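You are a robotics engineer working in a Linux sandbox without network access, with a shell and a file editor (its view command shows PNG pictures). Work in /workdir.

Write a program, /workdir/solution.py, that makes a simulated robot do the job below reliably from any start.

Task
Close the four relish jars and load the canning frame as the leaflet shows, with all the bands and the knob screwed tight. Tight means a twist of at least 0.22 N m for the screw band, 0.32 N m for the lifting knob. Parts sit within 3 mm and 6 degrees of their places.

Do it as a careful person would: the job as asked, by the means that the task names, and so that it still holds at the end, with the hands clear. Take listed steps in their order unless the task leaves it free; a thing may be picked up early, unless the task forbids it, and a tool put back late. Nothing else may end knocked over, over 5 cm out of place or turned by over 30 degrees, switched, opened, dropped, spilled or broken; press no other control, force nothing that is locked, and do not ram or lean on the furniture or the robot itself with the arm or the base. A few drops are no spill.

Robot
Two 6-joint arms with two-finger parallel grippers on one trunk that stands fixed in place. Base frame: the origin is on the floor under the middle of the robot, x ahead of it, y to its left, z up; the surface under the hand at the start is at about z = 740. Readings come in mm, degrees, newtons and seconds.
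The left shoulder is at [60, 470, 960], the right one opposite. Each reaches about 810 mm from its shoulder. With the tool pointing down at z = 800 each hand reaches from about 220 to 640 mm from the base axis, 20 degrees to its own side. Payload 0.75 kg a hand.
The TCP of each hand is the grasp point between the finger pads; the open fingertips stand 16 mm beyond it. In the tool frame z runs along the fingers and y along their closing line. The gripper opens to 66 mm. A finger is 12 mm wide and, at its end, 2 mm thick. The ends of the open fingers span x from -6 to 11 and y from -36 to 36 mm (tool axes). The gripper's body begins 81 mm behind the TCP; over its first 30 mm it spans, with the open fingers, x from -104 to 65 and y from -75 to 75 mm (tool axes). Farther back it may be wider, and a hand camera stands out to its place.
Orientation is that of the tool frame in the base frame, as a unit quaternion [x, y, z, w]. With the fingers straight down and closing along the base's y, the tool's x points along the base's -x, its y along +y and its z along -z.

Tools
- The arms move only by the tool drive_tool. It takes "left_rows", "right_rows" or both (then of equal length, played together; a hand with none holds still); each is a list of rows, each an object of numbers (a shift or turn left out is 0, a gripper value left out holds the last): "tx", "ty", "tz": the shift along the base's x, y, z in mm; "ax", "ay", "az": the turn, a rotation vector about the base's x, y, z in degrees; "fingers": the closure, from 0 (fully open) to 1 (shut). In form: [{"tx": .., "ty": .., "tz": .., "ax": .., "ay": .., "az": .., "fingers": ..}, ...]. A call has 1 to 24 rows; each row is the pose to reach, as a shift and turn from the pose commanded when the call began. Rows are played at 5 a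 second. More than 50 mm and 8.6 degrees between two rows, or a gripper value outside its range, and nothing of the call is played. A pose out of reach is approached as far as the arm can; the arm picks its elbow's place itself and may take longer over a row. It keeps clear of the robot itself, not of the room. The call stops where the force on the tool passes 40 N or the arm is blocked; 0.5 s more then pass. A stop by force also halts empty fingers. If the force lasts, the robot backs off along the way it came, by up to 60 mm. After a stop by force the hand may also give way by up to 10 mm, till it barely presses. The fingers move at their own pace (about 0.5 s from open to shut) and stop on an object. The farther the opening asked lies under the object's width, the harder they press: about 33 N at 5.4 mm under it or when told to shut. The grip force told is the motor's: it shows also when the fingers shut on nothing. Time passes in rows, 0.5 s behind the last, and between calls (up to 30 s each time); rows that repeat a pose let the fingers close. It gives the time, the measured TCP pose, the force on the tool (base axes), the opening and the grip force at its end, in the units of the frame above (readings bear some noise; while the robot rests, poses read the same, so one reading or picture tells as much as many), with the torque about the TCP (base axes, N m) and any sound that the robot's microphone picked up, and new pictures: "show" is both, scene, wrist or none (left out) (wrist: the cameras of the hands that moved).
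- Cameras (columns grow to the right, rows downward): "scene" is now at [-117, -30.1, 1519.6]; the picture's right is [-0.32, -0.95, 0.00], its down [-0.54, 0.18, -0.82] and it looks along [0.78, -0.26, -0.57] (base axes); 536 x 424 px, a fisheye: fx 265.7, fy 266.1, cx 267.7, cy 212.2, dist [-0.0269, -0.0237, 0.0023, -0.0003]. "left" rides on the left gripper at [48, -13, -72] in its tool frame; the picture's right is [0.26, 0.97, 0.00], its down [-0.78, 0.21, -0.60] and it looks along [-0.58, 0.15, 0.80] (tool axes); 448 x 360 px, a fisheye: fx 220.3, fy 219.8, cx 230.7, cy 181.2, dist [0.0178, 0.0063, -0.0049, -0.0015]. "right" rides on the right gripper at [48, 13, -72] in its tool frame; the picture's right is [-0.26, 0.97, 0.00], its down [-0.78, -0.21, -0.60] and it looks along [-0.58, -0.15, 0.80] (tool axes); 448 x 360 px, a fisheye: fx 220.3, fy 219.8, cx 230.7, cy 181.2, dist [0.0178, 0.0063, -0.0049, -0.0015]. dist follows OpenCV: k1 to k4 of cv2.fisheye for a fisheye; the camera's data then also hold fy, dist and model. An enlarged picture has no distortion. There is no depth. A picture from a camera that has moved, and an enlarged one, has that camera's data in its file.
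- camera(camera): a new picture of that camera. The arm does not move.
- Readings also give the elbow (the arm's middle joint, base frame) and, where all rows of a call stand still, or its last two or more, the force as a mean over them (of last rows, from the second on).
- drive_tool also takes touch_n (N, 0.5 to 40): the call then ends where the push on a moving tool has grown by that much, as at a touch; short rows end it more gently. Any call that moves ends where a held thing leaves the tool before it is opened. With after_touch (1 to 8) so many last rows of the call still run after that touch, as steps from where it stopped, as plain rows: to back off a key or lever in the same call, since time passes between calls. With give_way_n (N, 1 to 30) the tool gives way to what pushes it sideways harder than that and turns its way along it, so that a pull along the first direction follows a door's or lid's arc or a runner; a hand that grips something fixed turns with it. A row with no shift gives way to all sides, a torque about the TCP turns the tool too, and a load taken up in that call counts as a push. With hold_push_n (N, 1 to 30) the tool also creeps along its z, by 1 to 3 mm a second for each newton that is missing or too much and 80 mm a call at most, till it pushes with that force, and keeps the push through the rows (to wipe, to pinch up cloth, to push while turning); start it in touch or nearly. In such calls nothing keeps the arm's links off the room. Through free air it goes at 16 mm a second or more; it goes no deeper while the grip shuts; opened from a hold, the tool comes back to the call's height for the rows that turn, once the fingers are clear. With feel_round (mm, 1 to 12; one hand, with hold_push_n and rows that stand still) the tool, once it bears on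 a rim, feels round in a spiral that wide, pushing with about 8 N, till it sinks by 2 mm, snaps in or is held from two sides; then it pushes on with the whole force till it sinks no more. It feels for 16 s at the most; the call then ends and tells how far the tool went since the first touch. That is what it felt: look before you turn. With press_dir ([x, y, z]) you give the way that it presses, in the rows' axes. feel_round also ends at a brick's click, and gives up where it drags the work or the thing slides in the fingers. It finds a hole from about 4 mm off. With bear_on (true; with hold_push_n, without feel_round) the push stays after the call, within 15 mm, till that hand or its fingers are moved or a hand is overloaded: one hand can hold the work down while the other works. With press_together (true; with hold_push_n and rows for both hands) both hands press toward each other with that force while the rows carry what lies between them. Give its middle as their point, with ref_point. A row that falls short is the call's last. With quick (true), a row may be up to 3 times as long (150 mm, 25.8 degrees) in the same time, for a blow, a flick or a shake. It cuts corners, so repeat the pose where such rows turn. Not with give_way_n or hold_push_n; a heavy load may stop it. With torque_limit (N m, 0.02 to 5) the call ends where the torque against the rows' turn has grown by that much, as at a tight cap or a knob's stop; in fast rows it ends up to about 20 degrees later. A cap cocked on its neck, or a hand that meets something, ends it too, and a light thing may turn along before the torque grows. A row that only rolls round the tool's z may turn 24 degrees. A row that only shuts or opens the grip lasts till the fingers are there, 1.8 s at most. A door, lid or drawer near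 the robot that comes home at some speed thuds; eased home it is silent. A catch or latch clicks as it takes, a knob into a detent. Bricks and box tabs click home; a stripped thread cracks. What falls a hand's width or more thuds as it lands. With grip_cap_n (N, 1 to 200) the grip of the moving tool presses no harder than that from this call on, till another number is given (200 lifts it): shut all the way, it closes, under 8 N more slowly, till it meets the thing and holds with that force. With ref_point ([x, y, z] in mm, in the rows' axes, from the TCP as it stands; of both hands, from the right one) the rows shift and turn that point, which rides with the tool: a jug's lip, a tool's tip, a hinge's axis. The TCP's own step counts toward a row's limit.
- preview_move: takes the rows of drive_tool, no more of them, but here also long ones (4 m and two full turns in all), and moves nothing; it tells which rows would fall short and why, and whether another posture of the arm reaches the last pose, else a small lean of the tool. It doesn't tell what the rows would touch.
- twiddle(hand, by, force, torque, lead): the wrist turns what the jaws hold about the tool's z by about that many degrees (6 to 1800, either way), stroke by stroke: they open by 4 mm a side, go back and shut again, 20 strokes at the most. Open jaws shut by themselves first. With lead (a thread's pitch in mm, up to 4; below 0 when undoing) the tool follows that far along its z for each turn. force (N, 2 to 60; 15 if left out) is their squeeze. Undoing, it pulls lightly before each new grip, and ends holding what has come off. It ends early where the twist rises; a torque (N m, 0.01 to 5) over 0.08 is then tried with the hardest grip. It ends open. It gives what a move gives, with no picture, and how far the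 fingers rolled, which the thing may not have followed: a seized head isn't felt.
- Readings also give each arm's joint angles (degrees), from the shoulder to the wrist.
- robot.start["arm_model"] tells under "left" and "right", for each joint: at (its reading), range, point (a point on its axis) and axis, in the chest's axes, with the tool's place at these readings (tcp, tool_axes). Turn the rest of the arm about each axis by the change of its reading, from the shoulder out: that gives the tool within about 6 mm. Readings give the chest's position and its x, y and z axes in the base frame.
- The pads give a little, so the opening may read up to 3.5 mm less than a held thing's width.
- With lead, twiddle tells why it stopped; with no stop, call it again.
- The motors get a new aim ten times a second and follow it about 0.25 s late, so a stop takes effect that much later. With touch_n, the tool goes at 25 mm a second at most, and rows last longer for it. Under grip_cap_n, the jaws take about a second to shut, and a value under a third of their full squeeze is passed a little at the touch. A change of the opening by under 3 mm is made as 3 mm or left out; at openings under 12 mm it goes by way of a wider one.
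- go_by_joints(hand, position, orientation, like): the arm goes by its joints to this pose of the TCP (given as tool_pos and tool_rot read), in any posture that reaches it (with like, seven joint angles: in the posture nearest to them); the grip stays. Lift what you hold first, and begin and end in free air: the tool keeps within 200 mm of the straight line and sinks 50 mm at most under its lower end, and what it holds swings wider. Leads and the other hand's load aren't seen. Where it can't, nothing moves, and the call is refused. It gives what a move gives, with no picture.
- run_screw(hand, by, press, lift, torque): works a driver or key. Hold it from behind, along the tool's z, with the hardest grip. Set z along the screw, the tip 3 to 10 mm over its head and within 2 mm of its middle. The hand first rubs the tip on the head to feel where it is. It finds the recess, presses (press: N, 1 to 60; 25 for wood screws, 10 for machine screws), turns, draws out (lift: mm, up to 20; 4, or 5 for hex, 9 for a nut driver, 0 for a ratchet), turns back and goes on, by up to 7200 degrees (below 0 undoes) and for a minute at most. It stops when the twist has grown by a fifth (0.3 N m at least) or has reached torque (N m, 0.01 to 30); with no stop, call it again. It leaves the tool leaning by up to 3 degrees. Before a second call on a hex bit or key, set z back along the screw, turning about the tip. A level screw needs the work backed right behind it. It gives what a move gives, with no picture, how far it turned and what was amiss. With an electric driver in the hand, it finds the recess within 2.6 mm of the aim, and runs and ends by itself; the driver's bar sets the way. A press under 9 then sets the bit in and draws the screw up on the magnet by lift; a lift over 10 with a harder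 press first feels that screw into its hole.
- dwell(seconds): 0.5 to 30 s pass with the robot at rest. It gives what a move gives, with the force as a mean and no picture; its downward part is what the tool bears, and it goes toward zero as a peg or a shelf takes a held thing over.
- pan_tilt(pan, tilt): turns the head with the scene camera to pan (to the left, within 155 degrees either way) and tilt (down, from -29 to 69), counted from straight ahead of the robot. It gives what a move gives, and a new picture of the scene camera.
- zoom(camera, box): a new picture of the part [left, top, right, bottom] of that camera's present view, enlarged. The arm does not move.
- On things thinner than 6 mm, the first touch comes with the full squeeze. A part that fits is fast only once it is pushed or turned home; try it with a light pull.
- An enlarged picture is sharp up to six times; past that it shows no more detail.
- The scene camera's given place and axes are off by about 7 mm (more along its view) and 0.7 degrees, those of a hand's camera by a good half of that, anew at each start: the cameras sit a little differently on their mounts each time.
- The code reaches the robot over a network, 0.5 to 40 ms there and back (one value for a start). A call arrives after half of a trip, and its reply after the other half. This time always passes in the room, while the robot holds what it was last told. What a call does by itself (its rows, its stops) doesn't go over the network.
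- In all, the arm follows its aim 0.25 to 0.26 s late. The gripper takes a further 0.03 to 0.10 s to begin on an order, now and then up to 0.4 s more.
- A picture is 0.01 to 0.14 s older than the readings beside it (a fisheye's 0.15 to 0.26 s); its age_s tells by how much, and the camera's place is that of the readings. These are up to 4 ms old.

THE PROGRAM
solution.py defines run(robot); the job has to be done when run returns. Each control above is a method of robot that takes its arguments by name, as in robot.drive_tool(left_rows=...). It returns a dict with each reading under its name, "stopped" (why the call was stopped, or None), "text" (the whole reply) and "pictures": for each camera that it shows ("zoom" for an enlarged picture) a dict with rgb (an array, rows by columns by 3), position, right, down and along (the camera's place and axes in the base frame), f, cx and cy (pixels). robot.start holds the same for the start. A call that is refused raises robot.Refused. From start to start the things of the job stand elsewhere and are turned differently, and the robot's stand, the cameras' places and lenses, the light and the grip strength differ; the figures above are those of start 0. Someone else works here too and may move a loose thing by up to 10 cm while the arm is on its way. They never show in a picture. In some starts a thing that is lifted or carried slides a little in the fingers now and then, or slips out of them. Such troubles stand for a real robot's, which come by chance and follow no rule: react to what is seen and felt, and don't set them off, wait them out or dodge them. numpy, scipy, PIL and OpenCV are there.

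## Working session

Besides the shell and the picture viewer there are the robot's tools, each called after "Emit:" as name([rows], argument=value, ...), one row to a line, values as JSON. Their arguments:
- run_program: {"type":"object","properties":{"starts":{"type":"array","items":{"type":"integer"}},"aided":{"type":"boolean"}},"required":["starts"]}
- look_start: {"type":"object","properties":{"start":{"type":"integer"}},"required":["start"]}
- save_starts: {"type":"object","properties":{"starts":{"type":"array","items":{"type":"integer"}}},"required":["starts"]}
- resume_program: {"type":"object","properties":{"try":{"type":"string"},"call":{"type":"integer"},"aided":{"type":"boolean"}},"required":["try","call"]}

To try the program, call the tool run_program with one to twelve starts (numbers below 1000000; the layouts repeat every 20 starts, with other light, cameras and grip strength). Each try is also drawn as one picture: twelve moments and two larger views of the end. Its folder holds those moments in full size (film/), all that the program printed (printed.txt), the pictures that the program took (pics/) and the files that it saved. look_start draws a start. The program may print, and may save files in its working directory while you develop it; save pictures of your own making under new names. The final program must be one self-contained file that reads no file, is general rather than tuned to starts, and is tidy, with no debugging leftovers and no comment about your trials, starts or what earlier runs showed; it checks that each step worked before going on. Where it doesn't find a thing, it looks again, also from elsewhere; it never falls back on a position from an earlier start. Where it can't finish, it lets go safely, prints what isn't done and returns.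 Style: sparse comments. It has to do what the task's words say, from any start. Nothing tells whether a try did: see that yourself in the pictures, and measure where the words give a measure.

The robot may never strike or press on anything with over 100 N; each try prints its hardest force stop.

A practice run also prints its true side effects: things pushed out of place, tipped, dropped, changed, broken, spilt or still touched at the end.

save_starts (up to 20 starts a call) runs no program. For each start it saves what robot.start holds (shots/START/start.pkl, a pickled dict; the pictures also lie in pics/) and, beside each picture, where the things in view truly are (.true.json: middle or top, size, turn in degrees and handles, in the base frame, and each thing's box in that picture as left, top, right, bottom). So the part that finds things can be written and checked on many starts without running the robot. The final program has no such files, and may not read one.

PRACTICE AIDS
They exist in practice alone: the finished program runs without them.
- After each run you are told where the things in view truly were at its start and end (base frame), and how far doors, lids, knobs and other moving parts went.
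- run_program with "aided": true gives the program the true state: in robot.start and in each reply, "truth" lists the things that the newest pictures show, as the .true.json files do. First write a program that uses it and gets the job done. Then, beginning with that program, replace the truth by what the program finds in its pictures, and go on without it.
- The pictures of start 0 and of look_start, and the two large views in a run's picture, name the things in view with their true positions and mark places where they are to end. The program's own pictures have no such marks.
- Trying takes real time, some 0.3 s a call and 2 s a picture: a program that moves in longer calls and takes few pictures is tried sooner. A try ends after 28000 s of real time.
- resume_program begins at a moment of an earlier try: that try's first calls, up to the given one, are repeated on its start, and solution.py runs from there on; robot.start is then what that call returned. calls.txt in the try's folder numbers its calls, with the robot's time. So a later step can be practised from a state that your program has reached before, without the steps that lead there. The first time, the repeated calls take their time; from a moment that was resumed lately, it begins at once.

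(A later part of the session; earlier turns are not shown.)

```bash
cd /workdir; ls; wc -l src/*.py dev/*.py; cat src/d_arm.py
```

```text
__pycache__
allmock.sh
dbg.py
dev
ed.py
last.sh
lg.sh
mk.sh
pics
runs
shots
solution.py
src
start0
tmp
tr.py
   101 src/a_geom.py
   217 src/b_shapes.py
   255 src/c_vision.py
   291 src/d_arm.py
   306 src/e_bench.py
   341 src/f_handle.py
   530 src/g_job.py
    16 dev/an8.py
    38 dev/an8b.py
    31 dev/an8c.py
    18 dev/an8d.py
    15 dev/an8e.py
   120 dev/devlib.py
   170 dev/devlib_old.py
    32 dev/dims.py
    12 dev/dump.py
    35 dev/e1.py
    23 dev/e10.py
    11 dev/e11.py
    22 dev/e12.py
    12 dev/e13.py
     6 dev/e14.py
    28 dev/e15.py
    23 dev/e16.py
    19 dev/e17.py
    19 dev/e18.py
    17 dev/e19.py
    36 dev/e2.py
    17 dev/e20.py
    17 dev/e21.py
    19 dev/e22.py
    33 dev/e3.py
    34 dev/e4.py
    39 dev/e5.py
     3 dev/e6.py
    14 dev/e7.py
    15 dev/e8.py
    18 dev/e9.py
    22 dev/kin0.py
    13 dev/leafs.py
    64 dev/lib0.py
    35 dev/load.py
   102 dev/mock.py
    10 dev/mont.py
    13 dev/plot.py
    22 dev/stats.py
    16 dev/t_find.py
    29 dev/t_leaf.py
    10 dev/t_one.py
    26 dev/t_stock.py
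    25 dev/tiles.py
    43 dev/util.py
    21 dev/vw.py
     3 dev/x1.py
  3407 total


# ---------------------------------------------------------------- the arms

class Trouble(Exception):
    """A step did not come out as it should."""


class Arm:
    """One arm: its true kinematics, and moves that allow for sag and friction in the joints."""
    JOINTS = [0, 1, 3, 4, 5, 6]
    FRICTION = np.array([.14, 1.15, .35, .15, .2, .2])
    STIFFNESS = np.array([40, 55, 55, 6, 12, 6])
    FINGERTIPS = frame((0, 0, 16))
    FINGER = np.array([(-2.8, -.7, 16.8), (9.3, -.7, 16.8), (9.3, 1.2, 16.8), (-2.8, 1.2, 16.8),
                       (-28, 2, -55), (29, 2, -45), (26, 24, -45), (-28, 26, -55)])

    def __init__(self, robot, side):
        self.robot, self.side = robot, side
        self.sign = 1 if side == "left" else -1
        model, chest = robot.start["arm_model"][side], np.array(robot.start["chest position"])
        self.q_model = np.array(model["at"])[self.JOINTS]
        self.pivots = np.array(model["point"])[self.JOINTS] + chest
        self.axes = unit(np.array(model["axis"])[self.JOINTS])
        self.tool = frame(model["tcp"] + chest, Rotation.from_matrix(np.array(model["tool_axes"]).T).as_matrix())
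        self.shoulder = chest + (60, 470 * self.sign, 0)
        self.errors = np.zeros(15)
        self.read(robot.start)
        self.command, self.sense = self.reading, np.zeros(6)
        self.lens = View(robot.start["pictures"][side])
        self.mount = inv(self.reading) @ self.lens.pose
        self.grey, self.held, self.grip, self.parked = None, None, None, False
        self.expected, self.spread = np.zeros(15), np.r_[[2.5] * 6, 3, 3, 2, 4, 4, 4, .45, .45, .45]

    def chain(self, q):
        """The tool's pose at these joint angles, and its change per degree of each."""
        T, axes, points = np.eye(4), [], []
        for turn, axis, point in zip(q - self.q_model, self.axes, self.pivots):
            turn = rot(axis * turn)
            axes.append(T[:3, :3] @ axis), points.append(apply(T, point))
            T = T @ frame(point - turn @ point, turn)
        T = T @ self.tool
        return T, np.c_[np.radians(np.cross(axes, T[:3, 3] - points)), axes].T

    def solve(self, T, q):
        for _ in range(40):
            now, slope = self.chain(q)
            miss = offset(T, now)
            if np.abs(miss).max() < 2e-3:
                return q
            step = np.linalg.solve(slope.T @ slope + 1e-4 * np.eye(6), slope.T @ miss)
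            q = q + step * min(1, 12 / np.abs(step).max())
        raise Trouble("a pose is out of reach")

    def read(self, reply):
        value = lambda name: reply[f"{self.side}_{name}"]
        self.reading = frame(value("tool_pos"), Rotation.from_quat(value("tool_rot")).as_matrix())
        self.q = self.solve(self.reading, np.array(value("joint angles"))[self.JOINTS])
        self.gap, self.squeeze = value("finger_gap"), value("finger_force")
        self.force, self.moment = np.array(value("wrist_force")), np.array(value("moment"))
        self.pose = self.true_pose(self.q, self.errors)

    def true_pose(self, q, errors):
        return frame(errors[6:9]) @ self.chain(q + errors[:6])[0]

    def camera(self, q, mount, errors):
        slip = nudged(self.FINGERTIPS, errors[9:]) @ inv(self.FINGERTIPS)
        return self.true_pose(q, errors) @ slip @ mount

    def picture(self, point=None, radius=0.0):
        """The hand camera's whole view, or an enlargement of what lies round a point."""
        if point is None:
            picture = self.robot.camera(camera=self.side)["pictures"][self.side]
        else:
            self.lens.pose = self.camera(self.q, self.mount, self.errors)
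            picture = self.robot.zoom(camera=self.side, box=self.lens.box(point, radius))["pictures"]["zoom"]
        view = View(picture, self.grey)
        view.owner, view.q, view.mount = self, self.q, inv(self.reading) @ view.pose
        view.pose = self.camera(view.q, view.mount, self.errors)
        return view

    def hide_fingers(self, view, gap):
        hand = self.true_pose(view.q, self.errors)
        for side in (1, -1):
            view.hide(apply(hand, (self.FINGER + (0, gap / 2, 0)) * (1, side, 1)))
        return view

    def find_fingers(self, views):
        """Learns how the camera sits on the hand from where the open fingers show."""
        for view in views:
            view.rgb = view.rgb.mean(2, keepdims=True).repeat(3, 2) / np.float32(np.percentile(view.rgb, 75))
            view.pose = inv(self.FINGERTIPS) @ view.mount
        fingers = Part("fingers", np.eye(4), finger_shape(66))
        for half, step, width in ((15, 1.5, 5), (3, .75, 2.5)):
            shifts = np.vstack([square_grid(half, step) + z * UP for z in np.arange(-half, half + .1, step)])
            scores = sum(Outline(view, fingers).scores(shifts, width) for view in views)
            fingers.pose = frame(fingers.at + shifts[scores.argmax()])
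        outlines, _ = fit(views, {fingers: (np.eye(4), (5, 5, 5, .05, .05, .05))}, spans=(5, 4, 3, 3, 2, 2))
        note("fingers", -fingers.at, [round(o.support(), 2) for o in outlines])
        if outlines and max(o.support() for o in outlines) > .45:
            self.errors[9:12] = self.expected[9:12] = -fingers.at
            self.spread[9:12] = .4, .4, .5

    def joints_for(self, T, near):
        return self.solve(frame(-self.errors[6:9]) @ T, near + self.errors[:6]) - self.errors[:6]

    @property
    def tip(self):
        """The point that fine moves steer: the underside of what is held, or else between the fingertips."""
        return apply(self.grip, (0, 0, 29 * (self.held.kind == "plate"))) if self.held else self.FINGERTIPS[:3, 3]

    @property
    def at(self):
        return apply(self.pose, self.tip)

    def points(self, opening=None):
        hand = hand_points(round(self.gap if opening is None else opening))
        return np.vstack([hand, apply(self.grip, BULKS[self.held.kind].points)]) if self.held else hand

    @property
    def q_command(self):
        return self.solve(self.command, self.q)

    def sag(self, T):
        return np.array([0, .0028 * norm((T[:3, 3] - self.shoulder)[:2]), .4, 0, 0, 0])

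    def call(self, name, **arguments):
        try:
            reply = getattr(self.robot, name)(**arguments)
        except self.robot.Refused as refusal:
            raise Trouble(str(refusal))
        self.read(reply)
        return reply

    def jump(self, T):
        """Goes by the joints through free air; this also tells the commanded pose exactly."""
        self.call("go_by_joints", hand=self.side, position=T[:3, 3].tolist(),
                  orientation=Rotation.from_matrix(T[:3, :3]).as_quat().tolist())
        self.command, self.sense = T, np.zeros(6)

    def drive(self, commands, fingers=None, **options):
        """Plays commanded poses, one a row."""
        poses = []
        for T in commands:
            last = poses[-1] if poses else self.command
            rolls_only = norm((inv(last) @ T - np.eye(4))[:3, 2:]) < 1e-4
            poses += line(last, T, 48, 23.5 if rolls_only else 8.4)
        for first in range(0, len(poses), 24):
            rows = [dict(zip(("tx", "ty", "tz", "ax", "ay", "az"), offset(T, self.command).tolist()))
                    for T in poses[first:first + 24]]
            if fingers is not None:
                rows[0]["fingers"] = float(fingers)
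            reply = self.call("drive_tool", **{f"{self.side}_rows": rows}, **options)
            if reply["stopped"] or "out of reach" in reply["text"]:
                self.command, self.sense = self.reading, np.zeros(6)
                raise Trouble(reply["stopped"] or "a pose is out of reach")
            self.command = poses[first:first + 24][-1]
        return reply

    def follow(self, path, rest=1, **options):
        """Leads the true tool along these poses, each joint being pulled just past its friction."""
        q, commands = self.q, []
        for T in path:
            q, before = self.joints_for(T, q), q
            self.sense = np.where(np.abs(q - before) > .02, np.sign(q - before), self.sense)
            commands.append(self.chain(q - self.sag(T) + self.FRICTION * self.sense)[0])
        return self.drive(commands + commands[-1:] * rest, **options)

    def angles(self, T):
        """The elbow-up posture for a pose: bearing, upper arm, elbow and the three wrist angles; and the stretch."""
        wrist = apply(T, (0, 0, -200)) - self.shoulder
        stretch, rise = norm(wrist), np.arctan2(norm(wrist[:2]), wrist[2])
        upper, fore = (np.arccos(np.clip((stretch ** 2 + a * a - b * b) / (2 * stretch * a), -1, 1))
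                       for a, b in ((305.8, 300), (300, 305.8)))
        M = pointing(bearing(wrist), 180 - np.degrees(rise + fore)).T @ T[:3, :3]
        swing = np.arctan2(M[1, 2], M[0, 2])
        spin = np.arctan2(M[2, 1], -M[2, 0])
        bent = np.degrees([rise - upper, upper + fore, swing, np.arccos(np.clip(M[2, 2], -1, 1)), spin])
        return np.r_[bearing(wrist), bent], stretch

    def strain(self, T, slack=0):
        """How awkward a pose is; infinite where the arm can't work, or with slack, can't pass."""
        (_, _, _, swing, pitch, spin), stretch = self.angles(T)
        pitch, spin = pitch - self.errors[4], spin + self.sign * self.errors[5]
        if not (230 < stretch < 584 + 11 * slack and abs(swing) < 75 + 35 * slack and 14 - 6 * slack < pitch < 115
                and abs(spin) < 164 + 8 * slack):
            return np.inf
        return (swing / 55) ** 2 + (spin / 150) ** 2 + max(0, 30 - pitch) ** 2 / 150 + max(0, stretch - 560) ** 2 / 400

    def drawn_in(self, T):
        """The pose, moved toward the shoulder as far as is needed to reach it."""
        wrist = apply(T, (0, 0, -200)) - self.shoulder
        excess = norm(wrist[:2]) - np.sqrt(max(590 ** 2 - wrist[2] ** 2, 1))
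        return frame(-max(0, excess) * unit(wrist * (1, 1, 0))) @ T

    def path(self, start, end, pace):
        """A straight line on which a level load stays level; it turns the way round that the wrist allows."""
        turn = frame(R=end[:3, :3] @ start[:3, :3].T)
        tilt = rotvec(rot((0, 0, -yaw_of(turn))) @ turn[:3, :3])
        shift, paths = end[:3, 3] - start[:3, 3], []
        for yaw in yaw_of(turn), yaw_of(turn) - np.copysign(360, yaw_of(turn)):
            n = int(max(1, np.ceil(norm(shift) / pace), np.ceil(np.hypot(yaw, norm(tilt)) / 7.5)))
            turned = lambda t: rot((0, 0, t * yaw)) @ rot(t * tilt) @ start[:3, :3]
            paths.append([self.drawn_in(frame(start[:3, 3] + t * shift, turned(t))) for t in np.arange(1, n + 1) / n])
            if n < 3 or self.passes(paths[-1]):
                return paths[-1]
        return paths[0]

    def passes(self, path):
        return all(self.strain(T, 1) < np.inf for T in path)

    def move(self, T, pace=25.0, **options):
        return self.follow(self.path(self.pose, T, pace), **options)

    def nudge(self, step, rows=1, **options):
        """Turns the joints by this much; those that are not to turn are eased so that they do not creep."""
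        sense = np.sign(step) * (np.abs(step) > .02)
        q = self.q_command + .8 * self.FRICTION * (sense - self.sense)
        self.sense = sense
        return self.drive([self.chain(q + step * k / rows)[0] for k in range(1, rows + 1)], **options)

    def steps_for(self, down, aside):
        """The joint turns for a small move: the whole arm for its height, waist and wrist for its place."""
        slope = self.chain(self.q)[1]
        step = np.linalg.solve(slope.T @ slope + 1e-3 * np.eye(6), slope.T @ [0, 0, -down, 0, 0, 0])
        step[[0, 4]] += np.linalg.solve(slope[:2, [0, 4]], aside[:2])
        return step

    def settle(self, point, within=.4, height=2.0, tries=8):
        """Corrects the place of a tool that is nearly there."""
        for _ in range(tries):
            miss = point - self.at
            if norm(miss[:2]) < within and abs(miss[2]) < height:
                break
            self.nudge(self.steps_for(-.7 * miss[2] * (abs(miss[2]) > height), .8 * miss))
        return norm((point - self.at)[:2])

    def lower(self, point, pace=3.0, press=4.0):
        """Goes down to a point in short corrected steps; tells whether it got there or bears on something."""
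        behind = 0.0
        while self.at[2] > point[2] + .4:
            before, miss = self.at[2], point - self.at
            down = min(max(pace, -miss[2] / 2.5), -miss[2])
            self.nudge(self.steps_for(down, .7 * miss), rows=1 + int(down / 5))
            sunk = before - self.at[2]
            behind = max(0.0, behind + down - 1.5 * sunk)
            if behind > press and self.force[2] > 4.5 or behind > 18:
                return False
        return True

    def load(self, force, gain=.8, roll=0.0, level=0.0):
        """Comes nearer to feeling this force, by giving each joint its share of what is lacking.

        With level, the hand also gives way to tipping moments, so that both fingertips bear alike."""
        lack = self.force - force
        lack *= gain * min(1, 14 / max(norm(lack), 1))
        tipping = (self.moment * 1e3 - np.cross(self.at - self.pose[:3, 3], self.force)) * (1, 1, 0)
        step = self.chain(self.q)[1].T @ np.r_[lack * (.6, .6, 1), level * np.radians(tipping)] / self.STIFFNESS
        self.drive([self.chain(self.q_command + step)[0] @ frame(R=rot((0, 0, roll)))])

    @property
    def twist(self):
        """The torque against a clockwise turn."""
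        return float(-self.moment @ self.reading[:3, 2])

    def bear(self, newtons, tries=8):
        """Presses straight down with this force."""
        for _ in range(tries):
            if abs(self.force[2] - newtons) < 2.5 and norm(self.force[:2]) < 5:
                break
            self.load(newtons * UP)

    def held_down(self):
        """Whether what the fingers hold withstands a light pull."""
        start = self.at[2]
        for _ in range(5):
            self.load(-10 * UP)
            note("pull", self.at[2] - start, self.force)
            if self.at[2] > start + 4.5:
                return False
        return True

    def wiggle(self, radius):
        self.drive([frame(radius * heading(a)) @ self.command for a in range(0, 720, 45)] + [self.command])

    def set_fingers(self, opening, rows=3, **options):
        self.nudge(np.zeros(6), rows, fingers=np.clip(1 - opening / 66, 0, 1), **options)

    def relax(self):
        """Takes all load off the joints where they stand."""
        self.jump(self.chain(self.q - self.sag(self.pose))[0])
```

```bash
cd /workdir; cat src/f_handle.py
```

```text
# ---------------------------------------------------------------- taking, carrying and setting down

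class Hold(NamedTuple):
    height: float
    depth: float
    opening: float
    gap: float


# Where the pads meet a part, how far along the fingers that is, and the opening before and after.
HOLDS = {"base": Hold(102, 10, 34, 7), "plate": Hold(39, 11, 40, 19), "jar": Hold(49, 11, 66, 55),
         "ring": Hold(2, 14.5, 22, 3.5), "lid": Hold(10, 13, 58, 45.5), "band": Hold(12, 10, 65, 52),
         "cross": Hold(12, 10, 42, 23), "knob": Hold(16, 11, 50, 35)}
FACINGS = np.arange(-180, 180, 15)
LEANS = (0, 10, 15, 20, 25, 30, 35, 40, 45, 50)
CRUISE = TABLE + 148


class Grasp(NamedTuple):
    facing: float
    lean: float = 0.0
    roll: float = 0.0
    side: float = 0.0

    def pose(self, part):
        """Rings are taken by their wall, on this side; parts that get screwed, on the wrist's axis."""
        hold, R = HOLDS[part.kind], pointing(self.facing, self.lean, self.roll)
        point, x = apply(part.pose, (0, 0, hold.height)), 3.0
        if part.kind == "ring":
            point = point + 21.6 * self.side * unit(np.cross(part.pose[:3, 2], R[:, 0] * (1, 1, 0)))
            x -= np.clip(18 * R[2, 0], -5, 5)
        elif part.kind in ("band", "knob") and not self.lean:
            x = 0.0
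        return frame(point - R @ (x, 0, hold.depth), R)


def grasps(part, lean):
    """The ways to take a part at a lean, in sets that hold it alike."""
    sets = [[Grasp(facing, lean, roll, side) for facing in FACINGS]
            for roll in ((0, 180) if lean else (0,)) for side in ((1, -1) if part.kind == "ring" else (0,))]
    return [[g] for alike in sets for g in alike] if part.kind in ("plate", "cross") else sets


class Carry(NamedTuple):
    """A part, how it lies in the hand, and the tool's pose from which it is carried."""
    part: Part
    grip: np.ndarray
    origin: np.ndarray

    @property
    def points(self):
        return np.vstack([hand_points(HOLDS[self.part.kind].opening), apply(self.grip, self.part.bulk.points)])


def placings(grip, point, yaw=None):
    """The tool's poses with the held part standing at a point."""
    return [standing(*point, turn) @ inv(grip) for turn in (FACINGS if yaw is None else yaw + np.arange(0, 360, 90))]


class Handler(Bench):
    def room(self, T, points, enough=10.0):
        """How clear of everything these points on the tool stay on their way down to a pose."""
        P, others = apply(T, points), [p for p in self.parts if all(p is not arm.held for arm in self.arms)]
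        if P[:, 2].min() < TABLE - 2:
            return min(0.0, P[:, 2].min() - TABLE + 3)
        return min(clearance(P + height * UP, others, enough) for height in (0, 12, 35))

    def aloft(self, arm, T, points):
        """The pose over this one at which the points pass over everything on the table."""
        return arm.drawn_in(up(T, max(0, CRUISE - apply(T, points)[:, 2].min())))

    def route(self, arm, origin, T, points, load=None):
        """A way across the table from over one pose to over another; a jar stays level on it."""
        start, end = self.aloft(arm, origin, points), self.aloft(arm, T, points)
        middle = (start[:3, 3] + end[:3, 3]) / 2
        routes = [[], [up(start, 70), up(end, 70)]]
        routes += [[frame(middle + (-back, 0, rise), X[:3, :3])] for back in (0, 70) for rise in (0, 70)
                   for X in (start, end)]
        for stops in routes + [[self.ready(arm)]] * (load is None or load.kind != "jar"):
            stops = [start, *stops, end]
            way = [X for a, b in zip(stops, stops[1:]) for X in arm.path(a, b, 25 if load else 40)]
            if self.passable(arm, way, points):
                return way
        return None

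    def best(self, arm, poses, points, extra=0.0, slack=0.0, carry=None):
        """The cost and the index of the pose that is easiest to reach and has room."""
        costs = np.array([arm.strain(T, slack) for T in poses]) + extra
        if carry:
            costs += [norm(offset(T, carry.origin)[3:]) / 500 for T in poses]
        best = np.inf, None
        for k in np.argsort(costs):
            T = poses[k]
            if costs[k] >= best[0]:
                break
            if self.passable(arm, [arm.drawn_in(up(T, 60)), self.aloft(arm, T, points)], points, 8):
                room = self.room(T, points)
                if room > 1.5 and costs[k] + 10 / room - 1 < best[0] and (
                        not carry or self.route(arm, carry.origin, T, carry.points, carry.part)):
                    best = costs[k] + 10 / room - 1, k
        return best

    def free_spots(self, part, steepest):
        """Places from which the left hand gets on better with a part, each with its cost, the cheapest first."""
        low, high = self.top
        spots = lattice((*low + 60, TABLE), (*high - 60, TABLE), 18)
        reach = np.linalg.norm((spots - self.left.shoulder)[:, :2], axis=1)
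        lean = np.maximum(reach - 558, 0) / 4
        costs = np.linalg.norm(spots - part.at, axis=1) / 150 + (lean / 15) ** 2 + 4 * (lean > steepest)
        costs[(reach < 330) | (reach > np.clip(norm((part.at - self.left.shoulder)[:2]) - 30, 558, 650))] = np.inf
        disc = np.vstack([circle(r, z, n=r)[0] for r in (8, 20, 32, 44) for z in (5, 20)])
        others, found = [p for p in self.parts if p is not part], []
        for k in np.argsort(costs)[:np.isfinite(costs).sum()]:
            if all(norm(spots[k] - other) > 24 for _, other in found) and clearance(disc + spots[k], others, 3) > 2:
                found.append((costs[k], spots[k]))
        return found

    def staging(self, arm, carry, spots):
        """The cost and the tool's pose for setting a part down on one of the spots."""
        part, grip, _ = carry
        parts, self.parts = self.parts, [p for p in self.parts if p is not part]
        low, high = self.top
        on_top = lambda P: np.all((P[:, :2] > low + 10) & (P[:, :2] < high - 10))
        best = np.inf, None
        for price, spot in spots:
            if price < best[0] and norm((spot - arm.shoulder)[:2]) < 590 + 200 * norm(grip[2, :2]):
                poses = [T for T in placings(grip, spot) if on_top(apply(T @ grip, part.bulk.points))]
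                cost, k = self.best(arm, poses, carry.points, carry=carry)
                if cost + price < best[0]:
                    best = cost + price, poses[k]
        self.parts = parts
        return best

    def plan(self, part, arms, steepest, then):
        """The cheapest arm and grasp, where then(arm, carry) prices what is to follow."""
        points, best = hand_points(HOLDS[part.kind].opening), (np.inf, None, None)
        for lean in (lean for lean in LEANS if lean <= steepest):
            price = (lean / 15) ** 2
            for arm in arms:
                for alike in grasps(part, lean) if price < best[0] else ():
                    cost, k = self.best(arm, [g.pose(part) for g in alike], points)
                    if cost + price < best[0]:
                        T = alike[k].pose(part)
                        cost += price + then(arm, Carry(part, inv(T) @ upright(part.pose, part.at[2]), T))
                        if cost < best[0]:
                            best = cost, arm, alike[k]
        return best[1:]

    def travel(self, arm, T, opening=None):
        """Goes up, across and down to a pose."""
        self.use(arm)
        points = arm.points(max(arm.gap, opening or 0))
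        way = self.route(arm, arm.pose, T, points, arm.held)
        if not way:
            raise Trouble(f"the {arm.side} arm has no way there")
        way += arm.path(way[-1], T, 22)
        rise = self.aloft(arm, arm.pose, points)[2, 3] - arm.pose[2, 3]
        if rise > 2:
            way = arm.path(arm.pose, up(arm.pose, rise), 18) + way
        arm.follow(way, fingers=None if opening is None else 1 - opening / 66)

    def retire(self, arm):
        if not arm.parked:
            self.travel(arm, self.ready(arm))

    def park(self, arm):
        if self.parts and not arm.parked and norm(arm.pose[:3, 3] - self.ready(arm)[:3, 3]) > 30:
            self.retire(arm)
        super().park(arm)

    def feel_table(self, arm):
        """Touches the table on a free spot, to learn how far the fingertips reach beyond the camera."""
        low, high = self.top
        spots = lattice((*low + 30, TABLE), (*high - 30, TABLE), 15)
        spots = spots[np.argsort(np.abs(np.linalg.norm((spots - arm.shoulder)[:, :2], axis=1) - 460))]
        for spot in spots[:400]:
            T = frame(spot + 16 * UP, pointing(bearing(spot - arm.shoulder)))
            if self.room(up(T, 2), hand_points(20), 25) > 18 and self.best(arm, [up(T, 2)], hand_points(20))[1] == 0:
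                self.travel(arm, up(T, 18), 20)
                if not arm.lower(spot - 7 * UP, 2, 2.2) and arm.at[2] < TABLE + 6:
                    note("table", arm.side, arm.at - spot, arm.force)
                    arm.errors[[8, 11]] -= arm.at[2] - TABLE
                    arm.pose = arm.true_pose(arm.q, arm.errors)
                return

    def close_on(self, arm, part, grasp, sight):
        """Brings the fingers round a part, guided by two looks, and shuts them."""
        hold = HOLDS[part.kind]
        self.travel(arm, up(grasp.pose(part), 62), hold.opening)
        sight(16)
        arm.move(up(grasp.pose(part), 22), 12)
        sight(0)
        if self.room(grasp.pose(part), hand_points(hold.opening)) < -1.5:
            raise Trouble(f"there is no room for the fingers at the {part.kind}")
        point = apply(grasp.pose(part), arm.tip)
        arm.settle(point + 22 * UP, 1.0, 6)
        arm.lower(point, 3, 3)
        note("at grasp", part.kind, grasp, arm.at - point, arm.force)
        if arm.at[2] > point[2] + 3:
            raise Trouble(f"the fingers met something above the {part.kind}")
        grip = inv(arm.pose) @ part.pose
        arm.set_fingers(0, 4)
        if abs(arm.gap - hold.gap) > 2.6:
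            arm.set_fingers(hold.opening)
            raise Trouble(f"the fingers missed the {part.kind}")
        grip[1, 3] -= apply(grip, (0, 0, hold.height))[1] - 21.6 * np.sign(grip[1, 3]) * (part.kind == "ring")
        return grip

    def take(self, arm, part, grasp):
        arm.grip = self.close_on(arm, part, grasp, lambda half: self.look(arm, part, half, 3 + half / 4))
        arm.held, part.on, part.level = part, None, TABLE
        arm.move(up(arm.pose, 28), 8)
        self.check_grip(arm)

    def release(self, arm, opening=None):
        part = arm.held
        part.pose = arm.pose @ arm.grip
        arm.set_fingers(opening or HOLDS[part.kind].opening)
        arm.held = None

    def set_down(self, arm, steepest=0):
        """Stands the held part on a free spot."""
        part, grip = arm.held, arm.grip
        part.pose = arm.pose @ grip
        if part.kind == "ring":
            grip = inv(arm.pose) @ upright(part.pose, apply(part.pose, BULKS["ring"].points)[:, 2].min())
        _, T = self.staging(arm, Carry(part, grip, arm.pose), self.free_spots(part, steepest))
        if T is None:
            raise Trouble(f"there is no free spot for the {part.kind}")
        self.travel(arm, up(T, 16))
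        point = apply(T, arm.tip)
        arm.lower(point - 7 * UP, 3, 2.5)
        note("set down", part.kind, arm.at - point, arm.force)
        if arm.at[2] > point[2] + 8:
            raise Trouble("something lies on the free spot")
        arm.bear(1)
        self.release(arm)
        part.pose = upright(part.pose, TABLE)
        arm.move(up(arm.pose, 30), 10)

    def fetch(self, parts, seat, yaw=None, steepest=0, entry=0):
        """Gets one of the parts into the left hand so that it can be placed; if need be by way of free spots."""

        def placing(arm, carry):
            poses = placings(carry.grip, seat, yaw)
            too_high = [np.inf if arm.strain(up(T, entry), .2) == np.inf else 0 for T in poses]
            return self.best(arm, poses, hand_points(HOLDS[carry.part.kind].opening), too_high, carry=carry)[0]

        for _ in range(4):
            for part in parts:
                arm, grasp = self.plan(part, [self.left], steepest, placing)
                direct = arm is not None
                if not direct:
                    spots = self.free_spots(part, steepest)
                    arm, grasp = self.plan(part, self.arms, 50, lambda arm, carry: self.staging(arm, carry, spots)[0])
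                if arm:
                    break
            else:
                raise Trouble(f"the {part.kind} is out of reach")
            note("fetch", part.kind, part.at, arm.side, direct, grasp)
            self.take(arm, part, grasp)
            if direct and tilt_of(part.pose) < 5:
                return part
            self.set_down(arm, steepest)
            parts = [part]
        raise Trouble(f"the {part.kind} could not be taken level")

    def drag_plan(self, gain):
        """Arm, grasp and the shifts by which the frame gets nearer to where the left hand works best."""
        base = self.one("base")
        others = [p for p in self.parts if p not in self.stack(base)]
        outline = apply(base.pose, np.vstack([P for z in (4, 12) for P, _ in square(86, z)]))
        sweep = circle(192, TABLE + 175)[0]
        low, high = self.top
        rings = [] if self.loose("jar") else self.loose("ring")

        def cost(spot):
            reach = norm((spot - self.left.shoulder)[:2])
            cramped = max(0, -clearance(sweep + spot * (1, 1, 0), self.of("rails"), 1))
            crowded = sum(max(0, 150 - np.abs((p.at - spot) @ base.pose[:3, :2]).max()) for p in rings)
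            return max(0, reach - 475) + 3 * max(0, 430 - reach) + cramped + crowded + .15 * max(0, 330 - spot[1])

        def leg(a, b):
            return [a + (b - a) * t for t in np.linspace(1, 0, int(norm(b - a) / 12) + 2)]

        shifts = square_grid(270, 10)
        corners = outline[:, :2].min(0), outline[:, :2].max(0)
        shifts = shifts[np.all((corners[0] + shifts[:, :2] > low + 15) & (corners[1] + shifts[:, :2] < high - 15), 1)]
        costs = np.array([cost(base.at + s) + .05 * norm(s) for s in shifts])
        margin = min(9, clearance(outline, others, 10) - 1)
        points = hand_points(HOLDS["base"].opening)
        for k in np.argsort(costs):
            if costs[k] > cost(base.at) - gain:
                break
            if clearance(outline + shifts[k], others, 13) < 12:
                continue
            for via in np.array([(0, 0, 0), (30, 0, 0), (60, 0, 0), (60, 60, 0)]):
                way = leg(via, shifts[k]) + leg(0 * via, via)
                if all(clearance(outline + s, others, 13) > margin for s in way):
                    break
            else:
                continue
            for lean in LEANS + (55,):
                for arm in self.arms:
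                    alike = [g for each in grasps(base, lean) for g in each]
                    poses = [g.pose(base) for g in alike]
                    extra = [max(arm.strain(frame(s) @ T) for s in (shifts[k], (via + shifts[k]) / 2, via)) for T in poses]
                    _, n = self.best(arm, poses, points, extra)
                    if n is not None and all(clearance(apply(frame(s) @ poses[n], points), others, 6) > 5 for s in way):
                        return arm, alike[n], [via, shifts[k]][not via.any():]
        return None

    def look_at_frame(self, arm, half, aside=None):
        base = self.one("base")
        self.look(arm, base, half, aside or 3 + half / 4, base.at + 60 * UP, 130)

    def drag(self, gain=35):
        """Slides the frame by its post."""
        plan, base = self.drag_plan(gain), self.one("base")
        if plan is None:
            return False
        arm, grasp, shifts = plan
        note("drag", base.at, shifts[-1], arm.side, grasp, shifts)
        origin = base.at
        self.close_on(arm, base, grasp, lambda half: self.look_at_frame(arm, half))
        start, held = arm.at, frame((origin - base.at) * (1, 1, 0)) @ arm.pose
        try:
            for shift in shifts:
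                arm.move(frame(shift) @ held, 5)
                note("dragged", arm.at - apply(frame(shift) @ held, arm.tip), arm.force)
                arm.settle(apply(frame(shift) @ held, arm.tip), 4, 6, 4)
                note("dragged", arm.at - apply(frame(shift) @ held, arm.tip), arm.force)
        finally:
            self.shift(base, frame((arm.at - start) * (1, 1, 0)))
        arm.relax()
        arm.set_fingers(HOLDS["base"].opening)
        arm.move(up(arm.pose, 50), 15)
        self.look_at_frame(arm, 16)
        return True
```

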